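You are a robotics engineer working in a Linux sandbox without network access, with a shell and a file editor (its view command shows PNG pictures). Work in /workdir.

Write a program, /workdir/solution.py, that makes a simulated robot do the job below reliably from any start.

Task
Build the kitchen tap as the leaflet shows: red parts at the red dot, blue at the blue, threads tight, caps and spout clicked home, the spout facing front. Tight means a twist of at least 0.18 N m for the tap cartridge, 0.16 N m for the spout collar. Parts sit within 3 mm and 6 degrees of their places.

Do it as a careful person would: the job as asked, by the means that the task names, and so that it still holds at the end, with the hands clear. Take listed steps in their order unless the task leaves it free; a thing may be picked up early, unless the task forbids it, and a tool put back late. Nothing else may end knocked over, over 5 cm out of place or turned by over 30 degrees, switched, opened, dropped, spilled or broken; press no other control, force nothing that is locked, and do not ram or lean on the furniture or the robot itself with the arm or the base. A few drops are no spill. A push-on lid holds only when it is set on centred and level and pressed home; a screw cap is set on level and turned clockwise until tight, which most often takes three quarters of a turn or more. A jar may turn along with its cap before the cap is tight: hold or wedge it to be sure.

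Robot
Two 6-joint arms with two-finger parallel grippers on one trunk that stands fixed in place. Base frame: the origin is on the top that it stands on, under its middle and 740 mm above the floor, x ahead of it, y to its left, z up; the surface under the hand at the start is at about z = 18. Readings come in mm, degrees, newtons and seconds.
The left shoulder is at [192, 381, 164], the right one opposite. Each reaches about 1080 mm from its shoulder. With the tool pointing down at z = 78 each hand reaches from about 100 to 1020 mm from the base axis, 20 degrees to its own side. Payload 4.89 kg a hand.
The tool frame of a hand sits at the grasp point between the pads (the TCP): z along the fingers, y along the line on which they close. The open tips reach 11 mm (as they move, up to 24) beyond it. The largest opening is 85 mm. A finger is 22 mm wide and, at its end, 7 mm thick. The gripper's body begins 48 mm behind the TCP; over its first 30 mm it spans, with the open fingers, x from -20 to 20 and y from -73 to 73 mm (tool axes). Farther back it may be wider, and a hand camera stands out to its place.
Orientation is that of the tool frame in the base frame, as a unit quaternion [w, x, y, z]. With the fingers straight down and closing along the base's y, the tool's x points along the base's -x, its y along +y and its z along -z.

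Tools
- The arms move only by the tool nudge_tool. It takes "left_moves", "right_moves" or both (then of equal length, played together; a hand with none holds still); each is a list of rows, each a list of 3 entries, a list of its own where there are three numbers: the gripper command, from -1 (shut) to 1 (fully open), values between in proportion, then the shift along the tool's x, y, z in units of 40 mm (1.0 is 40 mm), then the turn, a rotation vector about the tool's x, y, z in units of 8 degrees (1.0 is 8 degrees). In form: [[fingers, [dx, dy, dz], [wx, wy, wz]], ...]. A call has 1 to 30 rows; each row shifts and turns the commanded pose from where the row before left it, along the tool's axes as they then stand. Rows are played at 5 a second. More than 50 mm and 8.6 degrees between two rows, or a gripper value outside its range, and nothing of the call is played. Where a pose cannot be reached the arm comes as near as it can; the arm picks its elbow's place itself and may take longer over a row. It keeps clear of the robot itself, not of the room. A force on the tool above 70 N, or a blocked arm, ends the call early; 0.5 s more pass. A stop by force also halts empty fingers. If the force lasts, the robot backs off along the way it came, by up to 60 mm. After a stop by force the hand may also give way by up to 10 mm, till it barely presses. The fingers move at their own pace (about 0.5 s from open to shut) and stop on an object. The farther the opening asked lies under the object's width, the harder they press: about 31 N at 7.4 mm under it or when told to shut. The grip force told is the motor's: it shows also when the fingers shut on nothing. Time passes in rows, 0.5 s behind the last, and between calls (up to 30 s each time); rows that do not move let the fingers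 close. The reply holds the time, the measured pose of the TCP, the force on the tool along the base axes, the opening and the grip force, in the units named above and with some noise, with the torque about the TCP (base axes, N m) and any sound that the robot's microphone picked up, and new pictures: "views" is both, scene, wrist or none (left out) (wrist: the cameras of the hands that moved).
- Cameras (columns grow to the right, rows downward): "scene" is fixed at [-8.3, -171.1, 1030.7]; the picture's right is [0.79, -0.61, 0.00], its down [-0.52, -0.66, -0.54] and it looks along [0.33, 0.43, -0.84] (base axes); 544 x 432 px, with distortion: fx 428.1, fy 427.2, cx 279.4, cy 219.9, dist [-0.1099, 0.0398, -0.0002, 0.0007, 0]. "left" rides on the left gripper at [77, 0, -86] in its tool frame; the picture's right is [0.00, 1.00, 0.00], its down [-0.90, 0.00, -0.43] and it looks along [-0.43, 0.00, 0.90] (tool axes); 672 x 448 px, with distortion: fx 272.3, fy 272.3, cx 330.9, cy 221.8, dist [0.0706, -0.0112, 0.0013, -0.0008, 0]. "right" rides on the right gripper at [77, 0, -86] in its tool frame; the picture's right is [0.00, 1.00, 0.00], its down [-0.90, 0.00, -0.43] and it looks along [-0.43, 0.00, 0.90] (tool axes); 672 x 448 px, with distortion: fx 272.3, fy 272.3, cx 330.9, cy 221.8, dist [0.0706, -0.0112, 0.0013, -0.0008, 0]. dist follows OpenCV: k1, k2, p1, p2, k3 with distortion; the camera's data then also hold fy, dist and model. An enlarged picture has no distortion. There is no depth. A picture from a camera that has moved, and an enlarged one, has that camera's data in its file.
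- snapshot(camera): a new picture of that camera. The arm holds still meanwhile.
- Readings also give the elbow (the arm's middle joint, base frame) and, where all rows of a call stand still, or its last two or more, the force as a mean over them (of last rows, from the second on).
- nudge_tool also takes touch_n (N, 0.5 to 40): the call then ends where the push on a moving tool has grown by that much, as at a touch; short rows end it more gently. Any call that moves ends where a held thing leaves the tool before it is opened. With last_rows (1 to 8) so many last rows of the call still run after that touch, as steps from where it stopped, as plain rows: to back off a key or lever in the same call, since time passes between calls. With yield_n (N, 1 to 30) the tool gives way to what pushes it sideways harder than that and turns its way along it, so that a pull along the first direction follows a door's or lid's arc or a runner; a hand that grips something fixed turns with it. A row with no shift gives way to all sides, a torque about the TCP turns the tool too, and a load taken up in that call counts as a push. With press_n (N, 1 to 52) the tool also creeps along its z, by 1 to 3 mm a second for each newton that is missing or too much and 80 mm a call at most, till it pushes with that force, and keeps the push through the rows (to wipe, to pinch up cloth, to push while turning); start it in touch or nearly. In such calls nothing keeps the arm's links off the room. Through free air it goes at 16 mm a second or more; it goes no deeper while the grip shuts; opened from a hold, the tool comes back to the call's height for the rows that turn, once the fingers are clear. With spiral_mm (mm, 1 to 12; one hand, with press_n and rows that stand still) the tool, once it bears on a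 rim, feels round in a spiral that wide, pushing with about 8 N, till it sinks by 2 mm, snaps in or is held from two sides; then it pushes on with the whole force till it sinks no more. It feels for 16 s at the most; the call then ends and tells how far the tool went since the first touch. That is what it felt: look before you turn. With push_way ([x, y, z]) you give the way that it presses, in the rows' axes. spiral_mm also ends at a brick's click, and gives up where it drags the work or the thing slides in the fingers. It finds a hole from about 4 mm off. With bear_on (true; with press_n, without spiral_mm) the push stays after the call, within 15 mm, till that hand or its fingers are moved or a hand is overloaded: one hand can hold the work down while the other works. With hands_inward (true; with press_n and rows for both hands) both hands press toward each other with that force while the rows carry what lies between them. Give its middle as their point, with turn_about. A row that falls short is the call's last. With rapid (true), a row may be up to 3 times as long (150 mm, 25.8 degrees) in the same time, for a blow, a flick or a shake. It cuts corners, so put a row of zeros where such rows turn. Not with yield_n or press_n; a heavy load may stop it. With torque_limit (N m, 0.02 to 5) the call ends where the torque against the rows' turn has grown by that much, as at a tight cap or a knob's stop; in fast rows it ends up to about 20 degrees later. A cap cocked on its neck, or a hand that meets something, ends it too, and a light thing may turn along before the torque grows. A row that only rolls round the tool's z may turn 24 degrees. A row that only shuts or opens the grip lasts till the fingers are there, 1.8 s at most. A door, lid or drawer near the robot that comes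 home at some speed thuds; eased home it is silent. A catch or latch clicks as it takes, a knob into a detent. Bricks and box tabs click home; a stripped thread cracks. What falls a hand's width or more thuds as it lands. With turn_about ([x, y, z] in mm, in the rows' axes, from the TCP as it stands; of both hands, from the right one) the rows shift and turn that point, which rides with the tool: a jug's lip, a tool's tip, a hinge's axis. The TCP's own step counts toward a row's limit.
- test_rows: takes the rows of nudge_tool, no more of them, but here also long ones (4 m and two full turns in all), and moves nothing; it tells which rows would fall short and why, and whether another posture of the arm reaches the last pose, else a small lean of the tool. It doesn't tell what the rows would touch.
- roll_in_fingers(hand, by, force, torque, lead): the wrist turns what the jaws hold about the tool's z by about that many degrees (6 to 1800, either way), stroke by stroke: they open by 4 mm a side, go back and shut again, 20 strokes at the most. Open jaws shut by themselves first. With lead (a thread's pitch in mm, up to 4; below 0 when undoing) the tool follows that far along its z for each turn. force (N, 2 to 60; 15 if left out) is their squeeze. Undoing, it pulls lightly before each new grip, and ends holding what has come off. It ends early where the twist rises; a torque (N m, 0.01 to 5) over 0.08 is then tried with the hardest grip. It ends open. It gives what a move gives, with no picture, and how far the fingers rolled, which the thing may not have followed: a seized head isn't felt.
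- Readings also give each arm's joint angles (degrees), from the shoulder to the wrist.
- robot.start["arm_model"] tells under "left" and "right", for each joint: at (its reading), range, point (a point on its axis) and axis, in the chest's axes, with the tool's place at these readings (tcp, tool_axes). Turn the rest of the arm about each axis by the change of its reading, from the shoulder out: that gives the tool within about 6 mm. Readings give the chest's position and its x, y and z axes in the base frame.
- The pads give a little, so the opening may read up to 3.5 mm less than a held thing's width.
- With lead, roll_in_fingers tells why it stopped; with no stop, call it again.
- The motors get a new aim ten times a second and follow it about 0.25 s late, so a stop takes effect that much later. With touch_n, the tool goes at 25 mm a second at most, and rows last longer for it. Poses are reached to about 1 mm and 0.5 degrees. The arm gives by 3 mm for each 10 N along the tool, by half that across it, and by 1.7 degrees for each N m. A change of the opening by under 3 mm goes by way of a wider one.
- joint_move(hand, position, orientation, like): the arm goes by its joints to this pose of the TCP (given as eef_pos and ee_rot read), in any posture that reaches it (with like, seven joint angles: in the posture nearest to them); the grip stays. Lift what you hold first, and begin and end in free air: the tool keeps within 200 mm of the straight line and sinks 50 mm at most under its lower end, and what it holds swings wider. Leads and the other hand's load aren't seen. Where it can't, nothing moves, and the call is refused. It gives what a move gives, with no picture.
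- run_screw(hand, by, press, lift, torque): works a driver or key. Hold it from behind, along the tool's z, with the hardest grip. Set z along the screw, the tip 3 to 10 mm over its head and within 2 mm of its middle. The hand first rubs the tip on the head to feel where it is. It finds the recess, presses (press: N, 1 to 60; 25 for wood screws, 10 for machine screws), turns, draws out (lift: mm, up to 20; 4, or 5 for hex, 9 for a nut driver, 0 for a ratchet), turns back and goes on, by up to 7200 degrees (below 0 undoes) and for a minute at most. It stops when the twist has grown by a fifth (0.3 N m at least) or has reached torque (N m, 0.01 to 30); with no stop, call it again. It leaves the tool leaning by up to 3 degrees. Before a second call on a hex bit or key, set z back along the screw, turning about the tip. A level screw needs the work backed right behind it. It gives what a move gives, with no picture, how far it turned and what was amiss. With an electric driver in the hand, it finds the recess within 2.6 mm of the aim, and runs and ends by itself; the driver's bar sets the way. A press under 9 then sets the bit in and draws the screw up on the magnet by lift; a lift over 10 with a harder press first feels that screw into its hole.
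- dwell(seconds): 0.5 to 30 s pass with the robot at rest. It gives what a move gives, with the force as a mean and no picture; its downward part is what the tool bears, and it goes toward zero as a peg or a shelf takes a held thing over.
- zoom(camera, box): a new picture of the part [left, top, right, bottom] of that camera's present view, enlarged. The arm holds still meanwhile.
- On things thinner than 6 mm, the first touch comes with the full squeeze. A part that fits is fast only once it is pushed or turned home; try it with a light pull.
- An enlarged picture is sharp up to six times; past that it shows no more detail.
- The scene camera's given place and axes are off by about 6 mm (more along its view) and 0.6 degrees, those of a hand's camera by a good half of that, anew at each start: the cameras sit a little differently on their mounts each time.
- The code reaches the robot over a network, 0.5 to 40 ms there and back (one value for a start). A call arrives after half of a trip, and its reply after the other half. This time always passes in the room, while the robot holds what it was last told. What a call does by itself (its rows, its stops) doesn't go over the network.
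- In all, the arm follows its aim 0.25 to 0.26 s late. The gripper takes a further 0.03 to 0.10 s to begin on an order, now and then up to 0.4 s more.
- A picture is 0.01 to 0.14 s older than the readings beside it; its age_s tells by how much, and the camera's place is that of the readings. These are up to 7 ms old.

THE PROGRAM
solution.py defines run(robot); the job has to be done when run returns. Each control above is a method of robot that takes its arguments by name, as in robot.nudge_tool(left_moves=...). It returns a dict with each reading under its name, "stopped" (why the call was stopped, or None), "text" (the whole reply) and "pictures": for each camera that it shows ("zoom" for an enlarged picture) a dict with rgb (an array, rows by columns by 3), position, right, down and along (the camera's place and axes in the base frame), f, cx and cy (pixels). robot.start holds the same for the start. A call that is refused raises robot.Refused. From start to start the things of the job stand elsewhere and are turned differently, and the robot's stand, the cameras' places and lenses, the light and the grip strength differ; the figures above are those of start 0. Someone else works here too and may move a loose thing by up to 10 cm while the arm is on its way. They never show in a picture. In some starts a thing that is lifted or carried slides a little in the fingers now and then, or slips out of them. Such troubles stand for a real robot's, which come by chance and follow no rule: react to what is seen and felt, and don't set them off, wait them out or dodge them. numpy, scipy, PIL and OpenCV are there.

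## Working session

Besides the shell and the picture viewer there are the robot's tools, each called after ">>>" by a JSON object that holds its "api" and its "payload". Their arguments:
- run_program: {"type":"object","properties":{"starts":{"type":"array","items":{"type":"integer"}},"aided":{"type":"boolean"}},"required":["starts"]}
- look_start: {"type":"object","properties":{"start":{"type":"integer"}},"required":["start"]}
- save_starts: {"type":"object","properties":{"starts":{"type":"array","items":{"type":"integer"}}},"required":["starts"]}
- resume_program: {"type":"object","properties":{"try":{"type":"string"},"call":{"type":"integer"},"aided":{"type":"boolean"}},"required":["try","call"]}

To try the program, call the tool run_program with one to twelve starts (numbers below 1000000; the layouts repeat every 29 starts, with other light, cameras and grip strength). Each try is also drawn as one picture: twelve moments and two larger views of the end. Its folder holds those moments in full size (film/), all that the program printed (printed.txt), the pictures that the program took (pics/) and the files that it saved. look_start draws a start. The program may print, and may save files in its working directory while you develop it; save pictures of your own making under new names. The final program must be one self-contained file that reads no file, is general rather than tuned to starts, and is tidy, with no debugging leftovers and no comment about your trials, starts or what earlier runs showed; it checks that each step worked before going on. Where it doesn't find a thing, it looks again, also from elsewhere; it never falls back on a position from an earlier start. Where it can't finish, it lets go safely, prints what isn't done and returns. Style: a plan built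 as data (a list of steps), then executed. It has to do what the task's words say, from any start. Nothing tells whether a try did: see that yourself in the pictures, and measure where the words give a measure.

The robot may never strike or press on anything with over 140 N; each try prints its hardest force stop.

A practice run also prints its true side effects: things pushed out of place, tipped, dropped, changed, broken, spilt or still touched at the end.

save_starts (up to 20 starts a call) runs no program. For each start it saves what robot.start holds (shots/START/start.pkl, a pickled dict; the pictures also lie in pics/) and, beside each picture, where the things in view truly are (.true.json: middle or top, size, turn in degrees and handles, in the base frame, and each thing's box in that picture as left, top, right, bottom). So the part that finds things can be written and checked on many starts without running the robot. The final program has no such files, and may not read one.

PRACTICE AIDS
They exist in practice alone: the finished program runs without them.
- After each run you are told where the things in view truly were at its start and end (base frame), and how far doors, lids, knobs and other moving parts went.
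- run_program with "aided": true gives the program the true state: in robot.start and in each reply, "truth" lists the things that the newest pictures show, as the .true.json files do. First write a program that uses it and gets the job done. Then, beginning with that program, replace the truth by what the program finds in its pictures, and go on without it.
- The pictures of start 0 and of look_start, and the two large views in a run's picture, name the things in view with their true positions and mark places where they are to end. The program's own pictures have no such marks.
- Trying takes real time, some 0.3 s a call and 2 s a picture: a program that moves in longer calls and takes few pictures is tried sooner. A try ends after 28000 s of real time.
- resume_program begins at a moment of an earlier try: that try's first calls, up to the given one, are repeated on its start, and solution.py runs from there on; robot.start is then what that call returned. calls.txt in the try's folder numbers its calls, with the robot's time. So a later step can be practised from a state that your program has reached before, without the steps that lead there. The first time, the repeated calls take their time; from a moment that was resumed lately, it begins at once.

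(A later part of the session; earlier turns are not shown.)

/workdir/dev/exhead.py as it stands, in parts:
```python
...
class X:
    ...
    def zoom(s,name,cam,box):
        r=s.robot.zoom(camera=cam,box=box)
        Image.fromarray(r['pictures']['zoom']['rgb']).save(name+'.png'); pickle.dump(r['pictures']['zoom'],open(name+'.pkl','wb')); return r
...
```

View /workdir/runs/036_start248/film.png

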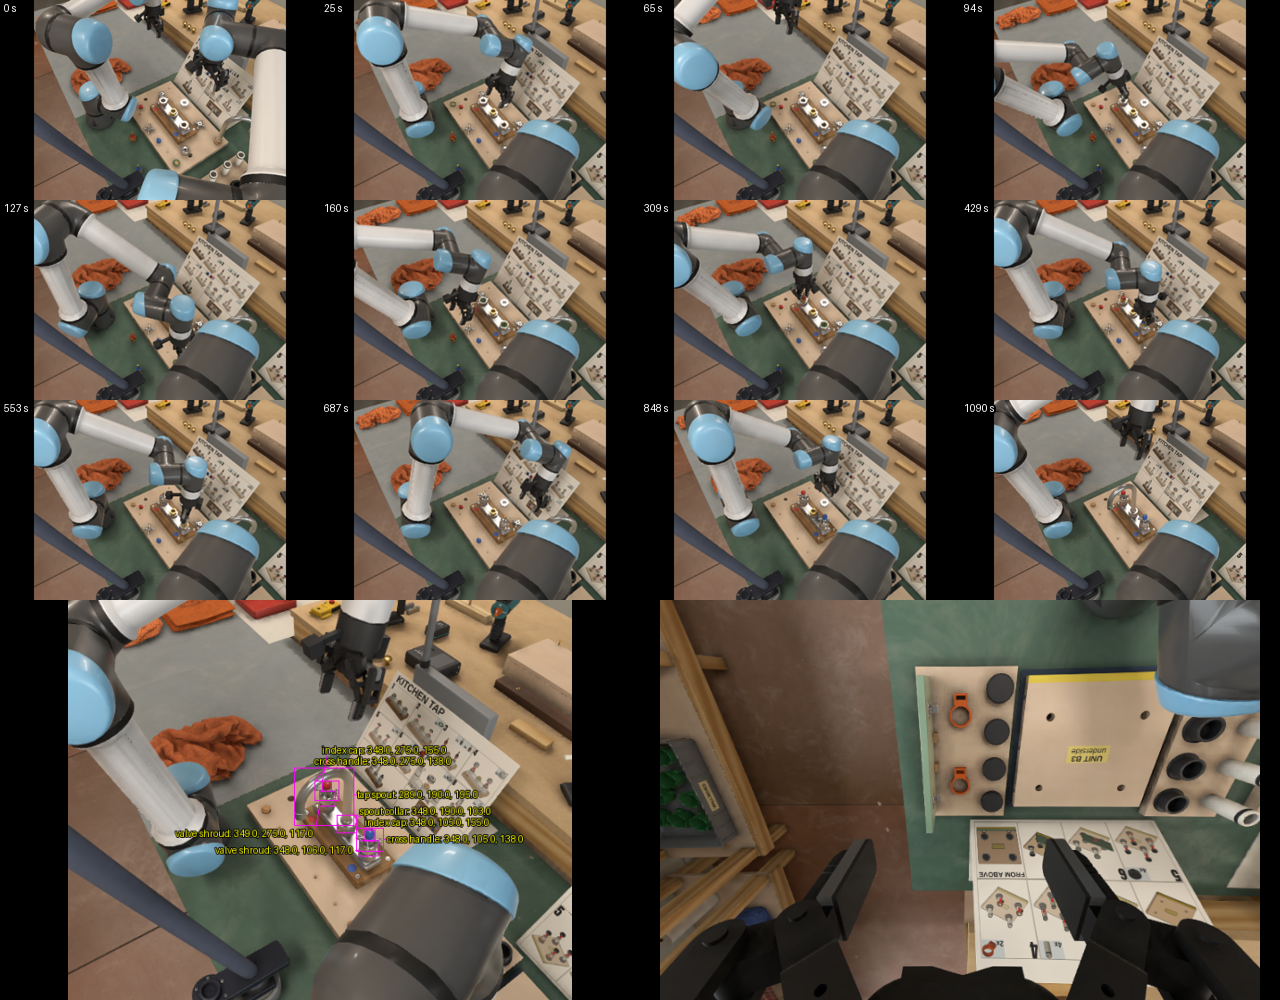

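```bash
cd /workdir; cat > dev/ends.py <<'E'
import sys,glob
from PIL import Image, ImageDraw
ds=sorted(glob.glob('runs/%s_*'%sys.argv[1]))
W,H=200,200
im=Image.new('RGB',(W*9,H*((len(ds)+2)//3)))
for i,d in enumerate(ds):
    ps=sorted(glob.glob(d+'/pics/*zoom.png'))
    f=Image.open(sorted(glob.glob(d+'/film/*png'))[-1]).crop((190,90,430,330))
    for j,p in enumerate([f,Image.open(ps[-3]),Image.open(ps[-1])]):
        p=p.convert('RGB'); p.thumbnail((W,H)); im.paste(p,(((i%3)*3+j)*W,(i//3)*H))
    ImageDraw.Draw(im).text(((i%3)*3*W+3,(i//3)*H+3),d[-3:],fill='yellow')
im.save('dev/v.png')
E
python3 dev/ends.py 036; for d in runs/036_*; do echo $d $(grep -c roll_in $d/calls.txt) $(wc -l < $d/printed.txt); done
```

```text
runs/036_start232 6 1
runs/036_start235 6 1
runs/036_start236 6 1
runs/036_start237 6 1
runs/036_start240 6 1
runs/036_start241 6 1
runs/036_start244 6 1
runs/036_start245 6 1
runs/036_start246 6 1
runs/036_start247 6 1
runs/036_start248 6 2
runs/036_start249 6 1
```

View /workdir/dev/v.png

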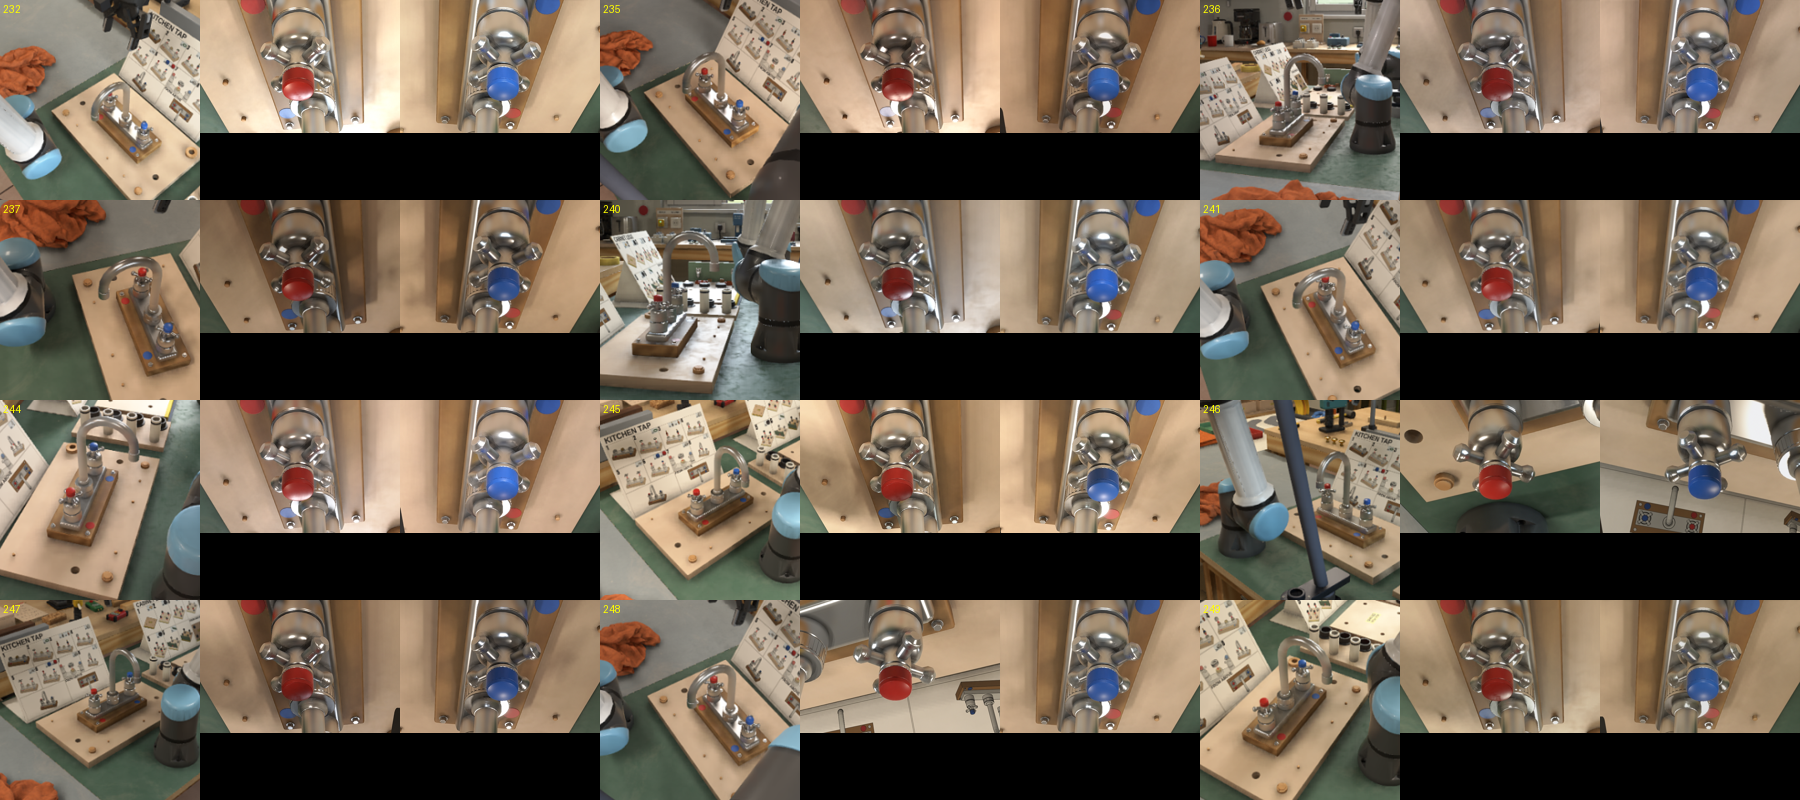

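>>> {"api": "run_program", "payload": {"starts": [250,251,252,253,256,257,258,259,260,262,263,271]}}

```text
start 250: the program ran to its end; ended at 1019 s after 430 calls; force stops 0; side effects: none; picture: runs/037_start250/film.png
truly, at the start (base frame, mm): fibre washer middle [233.0, 385.0, 37.0], turned -90.0 degrees; valve shroud middle [436.0, 72.0, 39.0], turned 124.0 degrees; cross handle middle [442.0, 252.0, 34.0], turned 24.0 degrees; fibre washer middle [233.0, -5.0, 37.0], turned -90.0 degrees; valve shroud middle [397.0, 7.0, 39.0], turned -83.0 degrees; cross handle middle [232.0, 197.0, 34.0], turned 113.0 degrees; tap cartridge middle [408.0, 450.0, 38.0], turned 34.0 degrees; index cap middle [224.0, 355.0, 34.0], turned -141.0 degrees; index cap middle [244.0, 76.0, 34.0], turned -95.0 degrees; spout collar middle [436.0, 360.0, 35.0], turned -175.0 degrees; tap spout middle [506.0, -61.0, 119.0], turned 50.0 degrees; tap leaflet middle [623.0, 225.0, 133.0], turned -90.0 degrees; leg tube middle [458.0, -145.0, 58.0], turned -90.0 degrees; leg tube middle [383.0, -145.0, 58.0], turned -90.0 degrees; leg tube middle [308.0, -145.0, 58.0], turned -90.0 degrees; cabinet knob middle [821.0, 645.0, 134.0], turned -86.0 degrees
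truly, at the end (base frame, mm): valve shroud middle [348.0, 275.0, 117.0], turned 109.0 degrees; cross handle middle [348.0, 275.0, 138.0], turned -45.0 degrees; valve shroud middle [348.0, 105.0, 117.0], turned -83.0 degrees; cross handle middle [348.0, 105.0, 138.0], turned 135.0 degrees; tap cartridge middle [348.0, 275.0, 121.0], turned 26.0 degrees; index cap middle [348.0, 275.0, 155.0], turned -145.0 degrees; index cap middle [348.0, 105.0, 155.0], turned -87.0 degrees; spout collar middle [348.0, 190.0, 103.0], turned -170.0 degrees; tap spout middle [289.0, 190.0, 195.0], turned -90.0 degrees
The tap is built.

start 251: the program ran to its end; ended at 1080 s after 479 calls; force stops 0; side effects: none; picture: runs/037_start251/film.png
truly, at the start (base frame, mm): fibre washer middle [233.0, 435.0, 37.0], turned -90.0 degrees; valve shroud middle [425.0, 320.0, 39.0], turned -22.0 degrees; cross handle middle [411.0, 410.0, 34.0], turned -94.0 degrees; fibre washer middle [233.0, 45.0, 37.0], turned -90.0 degrees; valve shroud middle [427.0, 166.0, 39.0], turned 0.0 degrees; cross handle middle [233.0, 168.0, 35.0], turned 171.0 degrees; tap cartridge middle [355.0, 562.0, 12.0], turned -177.0 degrees; index cap middle [230.0, 407.0, 34.0], turned 104.0 degrees; index cap middle [250.0, 92.0, 34.0], turned -69.0 degrees; spout collar middle [254.0, 308.0, 35.0], turned -45.0 degrees; tap spout middle [506.0, -11.0, 119.0], turned 50.0 degrees; leg tube middle [458.0, -95.0, 58.0], turned -90.0 degrees; battery pack middle [864.0, -15.0, 318.0], turned 60.0 degrees; leg tube middle [383.0, -95.0, 58.0], turned -90.0 degrees; glue gun switch middle [888.0, 7.0, 266.0], turned to 0.0 degrees (shut 0.0, open 90.0); glue gun middle [884.0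, -26.0, 209.0], turned 60.0 degrees
truly, at the end (base frame, mm): fibre washer middle [348.0, 325.0, 101.0], turned -90.0 degrees; valve shroud middle [348.0, 325.0, 117.0], turned 173.0 degrees; cross handle middle [348.0, 325.0, 138.0], turned -135.0 degrees; fibre washer middle [348.0, 155.0, 101.0], turned -90.0 degrees; valve shroud middle [348.0, 155.0, 117.0], turned 151.0 degrees; cross handle middle [348.0, 155.0, 138.0], turned -135.0 degrees; tap cartridge middle [348.0, 325.0, 121.0], turned -27.0 degrees; index cap middle [348.0, 325.0, 155.0], turned 104.0 degrees; index cap middle [348.0, 155.0, 155.0], turned -72.0 degrees; spout collar middle [348.0, 240.0, 103.0], turned -46.0 degrees; tap spout middle [289.0, 240.0, 195.0], turned -90.0 degrees
truly, parts that move: glue gun switch turns from 0 (shut) to 90 (open) degrees: 0 at the start, 0 to 0 on the way, 0 at the end
Attempt 1 to fit the red cartridge at the red port: stopped in row 1 (left hand): the held thing left the tool; the commanded pose is now the measured one
The tap is built.

start 252: the program ran to its end; ended at 1103 s after 473 calls; force stops 0; side effects: none; picture: runs/037_start252/film.png
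truly, at the start (base frame, mm): fibre washer middle [233.0, 385.0, 37.0], turned -90.0 degrees; valve shroud middle [439.0, 267.0, 39.0], turned 72.0 degrees; cross handle middle [431.0, 151.0, 34.0], turned -42.0 degrees; valve shroud middle [438.0, 75.0, 39.0], turned -1.0 degrees; cross handle middle [237.0, 128.0, 34.0], turned -65.0 degrees; tap cartridge middle [322.0, 469.0, 38.0], turned 5.0 degrees; index cap middle [247.0, 307.0, 34.0], turned 135.0 degrees; tap cartridge middle [362.0, -95.0, 18.0], turned 173.0 degrees; index cap middle [237.0, 30.0, 34.0], turned -167.0 degrees; spout collar middle [369.0, 379.0, 35.0], turned -107.0 degrees; tap spout middle [506.0, -61.0, 119.0], turned 50.0 degrees; leg tube middle [458.0, -145.0, 58.0], turned -90.0 degrees; tap leaflet middle [612.0, 215.0, 133.0], turned -90.0 degrees; leg tube middle [383.0, -145.0, 58.0], turned -90.0 degrees; leg tube middle [308.0, -145.0, 58.0], turned -90.0 degrees; leg socket middle [458.0, -225.0, 24.0], turned -90.0 degrees
truly, at the end (base frame, mm): valve shroud middle [348.0, 274.0, 117.0], turned 72.0 degrees; cross handle middle [348.0, 275.0, 138.0], turned 135.0 degrees; valve shroud middle [348.0, 105.0, 117.0], turned -1.0 degrees; cross handle middle [348.0, 105.0, 138.0], turned -45.0 degrees; tap cartridge middle [348.0, 275.0, 121.0], turned -46.0 degrees; index cap middle [348.0, 275.0, 155.0], turned 140.0 degrees; index cap middle [348.0, 105.0, 155.0], turned -153.0 degrees; spout collar middle [348.0, 190.0, 103.0], turned -105.0 degrees; tap spout middle [289.0, 190.0, 195.0], turned -90.0 degrees
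The tap is built.

start 253: the program ran to its end; ended at 978 s after 431 calls; force stops 0; side effects: none; picture: runs/037_start253/film.png
truly, at the start (base frame, mm): fibre washer middle [233.0, 435.0, 37.0], turned -90.0 degrees; valve shroud middle [454.0, 232.0, 39.0], turned 64.0 degrees; cross handle middle [453.0, 394.0, 34.0], turned -97.0 degrees; fibre washer middle [233.0, 45.0, 37.0], turned -90.0 degrees; valve shroud middle [443.0, 140.0, 39.0], turned 70.0 degrees; cross handle middle [248.0, 205.0, 34.0], turned 18.0 degrees; tap cartridge middle [365.0, 514.0, 38.0], turned -176.0 degrees; index cap middle [250.0, 469.0, 34.0], turned -107.0 degrees; tap cartridge middle [178.0, 117.0, 38.0], turned -30.0 degrees; index cap middle [271.0, 99.0, 34.0], turned -116.0 degrees; spout collar middle [337.0, 55.0, 35.0], turned -164.0 degrees; tap spout middle [506.0, -11.0, 119.0], turned 50.0 degrees; leg tube middle [383.0, -95.0, 58.0], turned -90.0 degrees; leg tube middle [458.0, -95.0, 58.0], turned -90.0 degrees; leg tube middle [308.0, -95.0, 58.0], turned -90.0 degrees; tap leaflet middle [618.0, 289.0, 133.0], turned -91.0 degrees
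truly, at the end (base frame, mm): valve shroud middle [348.0, 324.0, 117.0], turned 64.0 degrees; cross handle middle [348.0, 325.0, 138.0], turned -135.0 degrees; valve shroud middle [348.0, 155.0, 117.0], turned 70.0 degrees; cross handle middle [348.0, 155.0, 138.0], turned -45.0 degrees; tap cartridge middle [348.0, 325.0, 121.0], turned 145.0 degrees; index cap middle [348.0, 325.0, 155.0], turned 43.0 degrees; index cap middle [348.0, 155.0, 155.0], turned -118.0 degrees; spout collar middle [348.0, 240.0, 103.0], turned -160.0 degrees; tap spout middle [289.0, 240.0, 195.0], turned -90.0 degrees
The tap is built.

start 256: the program ran to its end; ended at 1015 s after 438 calls; force stops 0; side effects: none; picture: runs/037_start256/film.png
truly, at the start (base frame, mm): fibre washer middle [233.0, 635.0, 37.0], turned -90.0 degrees; valve shroud middle [434.0, 458.0, 39.0], turned -107.0 degrees; cross handle middle [394.0, 623.0, 34.0], turned -35.0 degrees; fibre washer middle [233.0, 245.0, 37.0], turned -90.0 degrees; valve shroud middle [448.0, 391.0, 39.0], turned 156.0 degrees; cross handle middle [259.0, 423.0, 34.0], turned -180.0 degrees; tap cartridge middle [161.0, 693.0, 38.0], turned -153.0 degrees; index cap middle [241.0, 588.0, 34.0], turned -91.0 degrees; tap cartridge middle [146.0, 267.0, 38.0], turned -87.0 degrees; index cap middle [232.0, 324.0, 38.0], turned 54.0 degrees; spout collar middle [230.0, 504.0, 35.0], turned 175.0 degrees; tap spout middle [506.0, 189.0, 119.0], turned 50.0 degrees; leg tube middle [458.0, 105.0, 58.0], turned -90.0 degrees; leg tube middle [383.0, 105.0, 58.0], turned -90.0 degrees; leg socket middle [458.0, 25.0, 24.0], turned -90.0 degrees; leg tube middle [308.0, 105.0, 58.0], turned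 -90.0 degrees
truly, at the end (base frame, mm): fibre washer middle [348.0, 525.0, 101.0], turned -90.0 degrees; valve shroud middle [349.0, 525.0, 117.0], turned -107.0 degrees; cross handle middle [348.0, 525.0, 138.0], turned 45.0 degrees; valve shroud middle [349.0, 355.0, 117.0], turned 156.0 degrees; cross handle middle [348.0, 355.0, 138.0], turned -135.0 degrees; tap cartridge middle [348.0, 525.0, 121.0], turned 153.0 degrees; index cap middle [348.0, 525.0, 155.0], turned 106.0 degrees; index cap middle [348.0, 355.0, 155.0], turned 132.0 degrees; spout collar middle [348.0, 440.0, 103.0], turned 179.0 degrees; tap spout middle [289.0, 440.0, 195.0], turned -90.0 degrees
The tap is built.

start 257: the program ran to its end; ended at 958 s after 425 calls; force stops 0; side effects: none; picture: runs/037_start257/film.png
truly, at the start (base frame, mm): fibre washer middle [233.0, 435.0, 37.0], turned -90.0 degrees; valve shroud middle [315.0, 438.0, 39.0], turned -94.0 degrees; cross handle middle [459.0, 378.0, 34.0], turned -69.0 degrees; fibre washer middle [233.0, 45.0, 37.0], turned -90.0 degrees; valve shroud middle [309.0, 81.0, 39.0], turned -52.0 degrees; cross handle middle [256.0, 185.0, 35.0], turned -103.0 degrees; tap cartridge middle [169.0, 327.0, 38.0], turned -51.0 degrees; index cap middle [252.0, 279.0, 34.0], turned -89.0 degrees; tap cartridge middle [166.0, 115.0, 38.0], turned 124.0 degrees; index cap middle [250.0, 89.0, 34.0], turned -88.0 degrees; spout collar middle [445.0, 177.0, 35.0], turned -63.0 degrees; tap spout middle [506.0, -11.0, 119.0], turned 50.0 degrees; leg tube middle [383.0, -95.0, 58.0], turned -90.0 degrees; leg tube middle [458.0, -95.0, 58.0], turned -90.0 degrees; leg tube middle [308.0, -95.0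, 58.0], turned -90.0 degrees; leg tube middle [233.0, -95.0, 58.0], turned -90.0 degrees
truly, at the end (base frame, mm): fibre washer middle [348.0, 325.0, 101.0], turned 106.0 degrees; valve shroud middle [348.0, 325.0, 117.0], turned -94.0 degrees; cross handle middle [348.0, 325.0, 138.0], turned 45.0 degrees; fibre washer middle [348.0, 155.0, 101.0], turned -90.0 degrees; valve shroud middle [348.0, 155.0, 117.0], turned -52.0 degrees; cross handle middle [348.0, 155.0, 138.0], turned -135.0 degrees; tap cartridge middle [348.0, 325.0, 121.0], turned 165.0 degrees; index cap middle [348.0, 325.0, 155.0], turned -84.0 degrees; tap cartridge middle [348.0, 155.0, 121.0], turned 119.0 degrees; index cap middle [348.0, 155.0, 155.0], turned -88.0 degrees; spout collar middle [348.0, 240.0, 103.0], turned -67.0 degrees; tap spout middle [289.0, 240.0, 195.0], turned -90.0 degrees
The tap is built.

start 258: the program ran to its end; ended at 1074 s after 466 calls; force stops 0; side effects: none; picture: runs/037_start258/film.png
truly, at the start (base frame, mm): fibre washer middle [233.0, 435.0, 37.0], turned -90.0 degrees; valve shroud middle [445.0, 351.0, 39.0], turned 40.0 degrees; cross handle middle [403.0, 444.0, 34.0], turned -154.0 degrees; fibre washer middle [233.0, 45.0, 37.0], turned -90.0 degrees; valve shroud middle [373.0, 55.0, 39.0], turned -45.0 degrees; cross handle middle [233.0, 195.0, 34.0], turned -45.0 degrees; tap cartridge middle [176.0, 282.0, 38.0], turned -143.0 degrees; index cap middle [244.0, 294.0, 34.0], turned -65.0 degrees; tap cartridge middle [323.0, -50.0, 18.0], turned 141.0 degrees; index cap middle [291.0, 83.0, 34.0], turned -92.0 degrees; spout collar middle [463.0, 150.0, 35.0], turned 71.0 degrees; tap spout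 middle [506.0, -11.0, 119.0], turned 50.0 degrees; orange t-shirt middle [171.0, 755.0, 19.0], its own corners (two of the hem, then the upper outer ends) [[242.0, 801.0, 2.0], [261.0, 790.0, 2.0], [208.0, 705.0, 1.0], [234.0, 707.0, 2.0]], the middle of its top edge [75.0, 744.0, 21.0], 23% lying open; leg tube middle [458.0, -95.0, 58.0], turned -90.0 degrees; leg tube middle [383.0, -95.0, 58.0], turned -90.0 degrees; tap leaflet middle [617.0, 296.0, 133.0], turned -87.0 degrees
truly, at the end (base frame, mm): fibre washer middle [348.0, 325.0, 101.0], turned 76.0 degrees; valve shroud middle [348.0, 325.0, 117.0], turned 40.0 degrees; cross handle middle [348.0, 325.0, 138.0], turned -135.0 degrees; valve shroud middle [349.0, 155.0, 117.0], turned -45.0 degrees; cross handle middle [348.0, 155.0, 138.0], turned -45.0 degrees; index cap middle [348.0, 155.0, 155.0], turned -94.0 degrees; spout collar middle [348.0, 240.0, 103.0], turned 70.0 degrees; tap spout middle [289.0, 240.0, 195.0], turned -90.0 degrees
The tap is built.

start 259: the program ran to its end; ended at 964 s after 428 calls; force stops 0; side effects: none; picture: runs/037_start259/film.png
truly, at the start (base frame, mm): fibre washer middle [233.0, 435.0, 37.0], turned -90.0 degrees; valve shroud middle [435.0, 350.0, 39.0], turned -23.0 degrees; cross handle middle [422.0, 427.0, 34.0], turned -70.0 degrees; fibre washer middle [233.0, 45.0, 37.0], turned -90.0 degrees; valve shroud middle [450.0, 181.0, 39.0], turned -39.0 degrees; cross handle middle [311.0, 55.0, 34.0], turned -87.0 degrees; tap cartridge middle [329.0, 503.0, 38.0], turned -20.0 degrees; index cap middle [234.0, 334.0, 34.0], turned -76.0 degrees; tap cartridge middle [138.0, 236.0, 38.0], turned -1.0 degrees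; index cap middle [236.0, 141.0, 34.0], turned 20.0 degrees; spout collar middle [312.0, 422.0, 35.0], turned 9.0 degrees; tap spout middle [506.0, -11.0, 119.0], turned 50.0 degrees; leg tube middle [383.0, -95.0, 58.0], turned -90.0 degrees; leg tube middle [458.0, -95.0, 58.0], turned -90.0 degrees; leg tube middle [308.0, -95.0, 58.0], turned -90.0 degrees; leg tube middle [233.0, -95.0, 58.0], turned -90.0 degrees
truly, at the end (base frame, mm): fibre washer middle [348.0, 324.0, 101.0], turned 118.0 degrees; valve shroud middle [348.0, 325.0, 117.0], turned -23.0 degrees; cross handle middle [348.0, 325.0, 138.0], turned -45.0 degrees; valve shroud middle [348.0, 155.0, 117.0], turned -39.0 degrees; cross handle middle [348.0, 155.0, 138.0], turned -45.0 degrees; tap cartridge middle [348.0, 325.0, 121.0], turned -32.0 degrees; index cap middle [348.0, 325.0, 155.0], turned -74.0 degrees; index cap middle [348.0, 155.0, 155.0], turned 21.0 degrees; spout collar middle [348.0, 240.0, 103.0], turned 12.0 degrees; tap spout middle [289.0, 240.0, 195.0], turned -90.0 degrees
The tap is built.

start 260: the program ran to its end; ended at 1234 s after 527 calls; force stops 0; side effects: none; picture: runs/037_start260/film.png
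truly, at the start (base frame, mm): fibre washer middle [233.0, 635.0, 37.0], turned -90.0 degrees; valve shroud middle [364.0, 638.0, 39.0], turned -101.0 degrees; cross handle middle [458.0, 635.0, 34.0], turned -70.0 degrees; fibre washer middle [233.0, 245.0, 37.0], turned -90.0 degrees; valve shroud middle [442.0, 358.0, 39.0], turned -97.0 degrees; cross handle middle [223.0, 457.0, 34.0], turned -52.0 degrees; tap cartridge middle [156.0, 692.0, 38.0], turned 117.0 degrees; index cap middle [255.0, 568.0, 34.0], turned 52.0 degrees; tap cartridge middle [334.0, 143.0, 20.0], turned 58.0 degrees; index cap middle [246.0, 360.0, 34.0], turned 27.0 degrees; spout collar middle [390.0, 261.0, 35.0], turned 69.0 degrees; tap spout middle [506.0, 189.0, 119.0], turned 50.0 degrees; leg tube middle [383.0, 105.0, 58.0], turned -90.0 degrees; leg tube middle [458.0, 105.0, 58.0], turned -90.0 degrees; leg tube middle [308.0, 105.0, 58.0], turned -90.0 degrees; leg socket middle [383.0, 25.0, 24.0], turned -90.0 degrees
truly, at the end (base frame, mm): fibre washer middle [348.0, 525.0, 101.0], turned -79.0 degrees; valve shroud middle [349.0, 525.0, 117.0], turned -100.0 degrees; cross handle middle [348.0, 355.0, 138.0], turned -45.0 degrees; fibre washer middle [348.0, 354.0, 101.0], turned -89.0 degrees; valve shroud middle [348.0, 355.0, 117.0], turned -97.0 degrees; cross handle middle [348.0, 525.0, 138.0], turned -45.0 degrees; index cap middle [348.0, 525.0, 155.0], turned -90.0 degrees; tap cartridge middle [348.0, 355.0, 121.0], turned 156.0 degrees; index cap middle [348.0, 355.0, 155.0], turned 28.0 degrees; spout collar middle [348.0, 440.0, 103.0], turned 67.0 degrees; tap spout middle [289.0, 440.0, 195.0], turned -90.0 degrees
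Attempt 1 to fit the red cartridge at the red port: stopped in row 8 (left hand): the held thing left the tool; the commanded pose is now the measured one
Attempt 1 to fit the blue cartridge at the blue port: stopped in row 28 (left hand): the held thing left the tool; the commanded pose is now the measured one
The tap is built.

start 262: the program ran to its end; ended at 1011 s after 436 calls; force stops 0; side effects: none; picture: runs/037_start262/film.png
truly, at the start (base frame, mm): fibre washer middle [233.0, 635.0, 37.0], turned -90.0 degrees; valve shroud middle [433.0, 301.0, 39.0], turned 43.0 degrees; cross handle middle [430.0, 635.0, 34.0], turned -67.0 degrees; fibre washer middle [233.0, 245.0, 37.0], turned -90.0 degrees; valve shroud middle [443.0, 544.0, 39.0], turned 49.0 degrees; cross handle middle [222.0, 362.0, 34.0], turned -47.0 degrees; tap cartridge middle [123.0, 642.0, 12.0], turned -87.0 degrees; index cap middle [262.0, 489.0, 34.0], turned 74.0 degrees; tap cartridge middle [393.0, 159.0, 38.0], turned 124.0 degrees; index cap middle [242.0, 284.0, 34.0], turned -32.0 degrees; spout collar middle [452.0, 378.0, 35.0], turned 62.0 degrees; tap spout middle [506.0, 189.0, 119.0], turned 50.0 degrees; leg tube middle [458.0, 105.0, 58.0], turned -90.0 degrees; leg tube middle [383.0, 105.0, 58.0], turned -90.0 degrees; leg socket middle [458.0, 25.0, 24.0], turned -90.0 degrees; leg socket middle [383.0, 25.0, 24.0], turned -90.0 degrees
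truly, at the end (base frame, mm): fibre washer middle [348.0, 525.0, 101.0], turned -92.0 degrees; valve shroud middle [348.0, 355.0, 117.0], turned 44.0 degrees; cross handle middle [349.0, 525.0, 138.0], turned -45.0 degrees; valve shroud middle [349.0, 525.0, 117.0], turned 48.0 degrees; cross handle middle [348.0, 355.0, 138.0], turned -45.0 degrees; tap cartridge middle [348.0, 525.0, 121.0], turned -46.0 degrees; index cap middle [348.0, 525.0, 155.0], turned 73.0 degrees; index cap middle [348.0, 355.0, 155.0], turned -33.0 degrees; spout collar middle [348.0, 440.0, 103.0], turned 66.0 degrees; tap spout middle [289.0, 440.0, 195.0], turned -90.0 degrees
The tap is built.

start 263: the program ran to its end; ended at 1112 s after 474 calls; force stops 0; side effects: none; picture: runs/037_start263/film.png
truly, at the start (base frame, mm): fibre washer middle [233.0, 635.0, 37.0], turned -90.0 degrees; valve shroud middle [240.0, 479.0, 39.0], turned -47.0 degrees; cross handle middle [458.0, 594.0, 34.0], turned -177.0 degrees; fibre washer middle [233.0, 245.0, 37.0], turned -90.0 degrees; valve shroud middle [372.0, 291.0, 39.0], turned 93.0 degrees; cross handle middle [257.0, 396.0, 34.0], turned -68.0 degrees; tap cartridge middle [201.0, 758.0, 12.0], turned -166.0 degrees; index cap middle [315.0, 638.0, 34.0], turned -45.0 degrees; tap cartridge middle [174.0, 174.0, 38.0], turned 142.0 degrees; index cap middle [254.0, 319.0, 34.0], turned -83.0 degrees; spout collar middle [443.0, 469.0, 35.0], turned 147.0 degrees; tap spout middle [506.0, 189.0, 119.0], turned 50.0 degrees; leg tube middle [383.0, 105.0, 58.0], turned -90.0 degrees; leg tube middle [458.0, 105.0, 58.0], turned -90.0 degrees; leg tube middle [308.0, 105.0, 58.0], turned -90.0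 degrees; leg socket middle [383.0, 25.0, 24.0], turned -90.0 degrees
truly, at the end (base frame, mm): fibre washer middle [348.0, 524.0, 101.0], turned -91.0 degrees; valve shroud middle [348.0, 525.0, 117.0], turned -48.0 degrees; cross handle middle [348.0, 525.0, 138.0], turned 135.0 degrees; valve shroud middle [348.0, 354.0, 117.0], turned 93.0 degrees; cross handle middle [348.0, 355.0, 138.0], turned -44.0 degrees; tap cartridge middle [348.0, 525.0, 121.0], turned 23.0 degrees; index cap middle [348.0, 525.0, 155.0], turned -41.0 degrees; index cap middle [348.0, 355.0, 155.0], turned -84.0 degrees; spout collar middle [348.0, 440.0, 103.0], turned 150.0 degrees; tap spout middle [289.0, 440.0, 195.0], turned -90.0 degrees
Attempt 1 to fit the red cartridge at the red port: stopped in row 15 (left hand): the held thing left the tool; the commanded pose is now the measured one
The tap is built.

start 271: the program ran to its end; ended at 1157 s after 511 calls; force stops 0; side effects: none; picture: runs/037_start271/film.png
truly, at the start (base frame, mm): fibre washer middle [233.0, 635.0, 37.0], turned -90.0 degrees; valve shroud middle [461.0, 395.0, 39.0], turned 158.0 degrees; cross handle middle [446.0, 641.0, 37.0], turned -83.0 degrees; fibre washer middle [233.0, 245.0, 37.0], turned -90.0 degrees; valve shroud middle [454.0, 329.0, 39.0], turned 21.0 degrees; cross handle middle [233.0, 395.0, 34.0], turned -45.0 degrees; tap cartridge middle [241.0, 762.0, 12.0], turned 170.0 degrees; index cap middle [250.0, 545.0, 34.0], turned 25.0 degrees; tap cartridge middle [155.0, 210.0, 38.0], turned -26.0 degrees; index cap middle [326.0, 248.0, 34.0], turned -169.0 degrees; spout collar middle [246.0, 485.0, 35.0], turned -87.0 degrees; tap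 spout middle [506.0, 189.0, 119.0], turned 50.0 degrees; orange t-shirt middle [171.0, 955.0, 19.0], its own corners (two of the hem, then the upper outer ends) [[242.0, 1001.0, 2.0], [261.0, 990.0, 2.0], [208.0, 905.0, 1.0], [234.0, 907.0, 2.0]], the middle of its top edge [75.0, 944.0, 21.0], 23% lying open; leg tube middle [383.0, 105.0, 58.0], turned -90.0 degrees; leg tube middle [458.0, 105.0, 58.0], turned -90.0 degrees; leg tube middle [308.0, 105.0, 58.0], turned -90.0 degrees
truly, at the end (base frame, mm): fibre washer middle [348.0, 524.0, 101.0], turned -85.0 degrees; valve shroud middle [348.0, 526.0, 117.0], turned 158.0 degrees; cross handle middle [348.0, 525.0, 138.0], turned 45.0 degrees; valve shroud middle [348.0, 355.0, 117.0], turned 22.0 degrees; cross handle middle [348.0, 355.0, 138.0], turned -45.0 degrees; tap cartridge middle [348.0, 525.0, 121.0], turned 38.0 degrees; index cap middle [348.0, 525.0, 155.0], turned 173.0 degrees; index cap middle [348.0, 355.0, 155.0], turned -169.0 degrees; spout collar middle [348.0, 440.0, 103.0], turned -86.0 degrees; tap spout middle [289.0, 440.0, 195.0], turned -90.0 degrees
Attempt 1 to fit the washer at the red port: it does not sit right
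Attempt 1 to fit the shroud at the blue port: the fingers did not close on it
The tap is built.
```

```bash
cd /workdir; python3 dev/ends.py 037; for d in runs/037_*; do echo $d $(grep -c roll_in $d/calls.txt) $(wc -l < $d/printed.txt); done; cmp solution.py dev/final_036.py && echo same; grep -h -E 'stop|torque|leant' runs/037_start258/calls.txt | head
```

```text
runs/037_start250 6 1
runs/037_start251 6 2
runs/037_start252 6 1
runs/037_start253 6 1
runs/037_start256 6 1
runs/037_start257 6 1
runs/037_start258 6 1
runs/037_start259 6 1
runs/037_start260 6 3
runs/037_start262 6 1
runs/037_start263 6 2
runs/037_start271 6 3
same
```

View /workdir/dev/v.png

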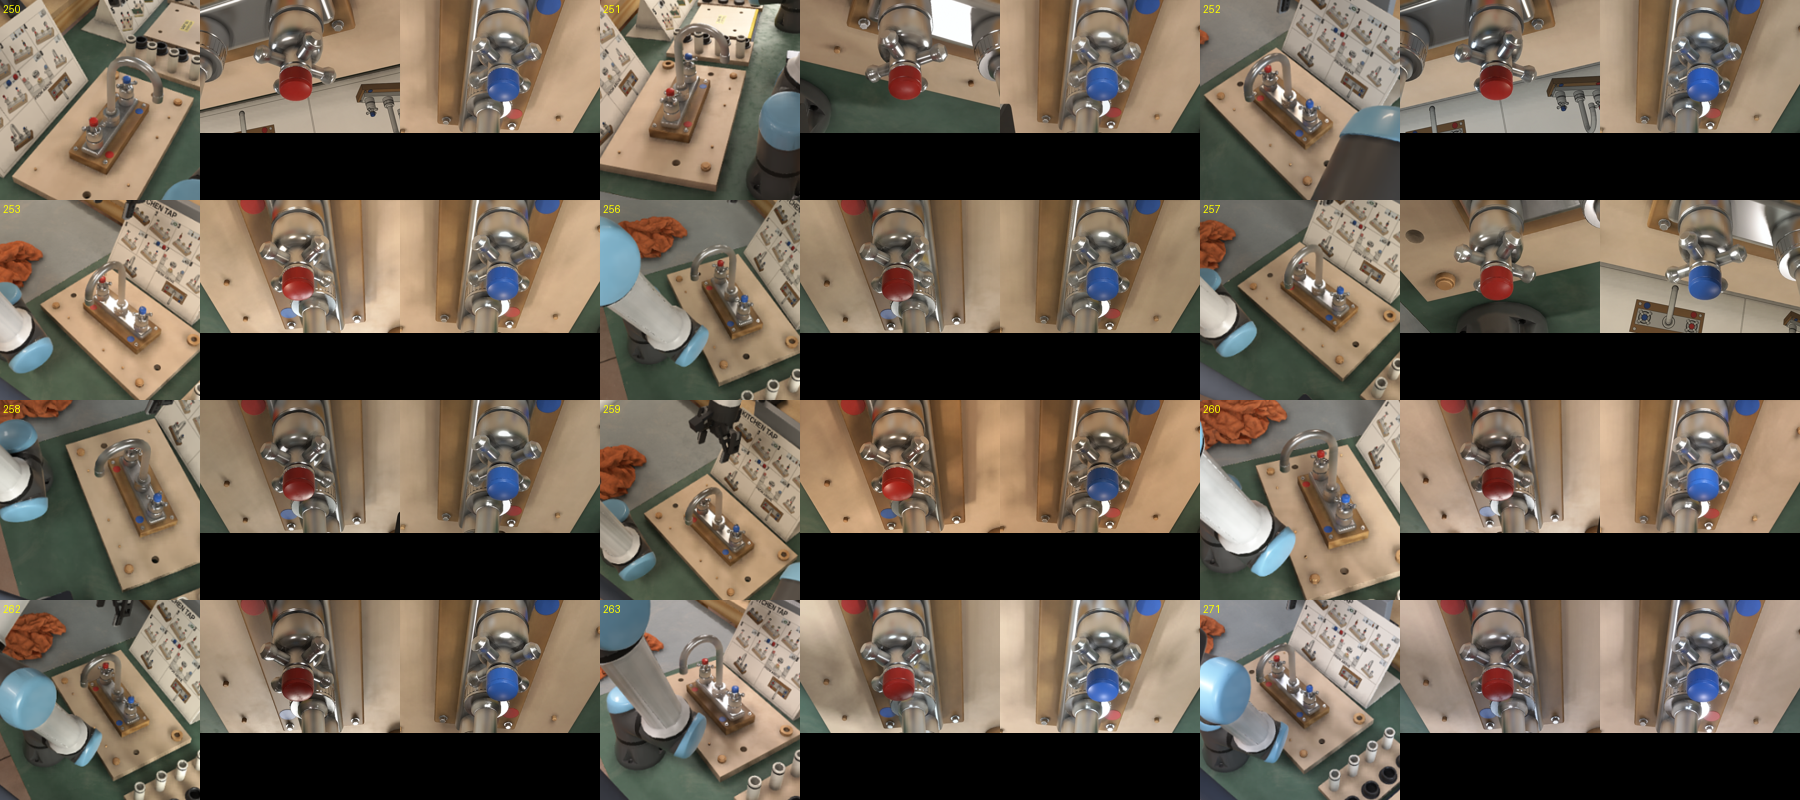

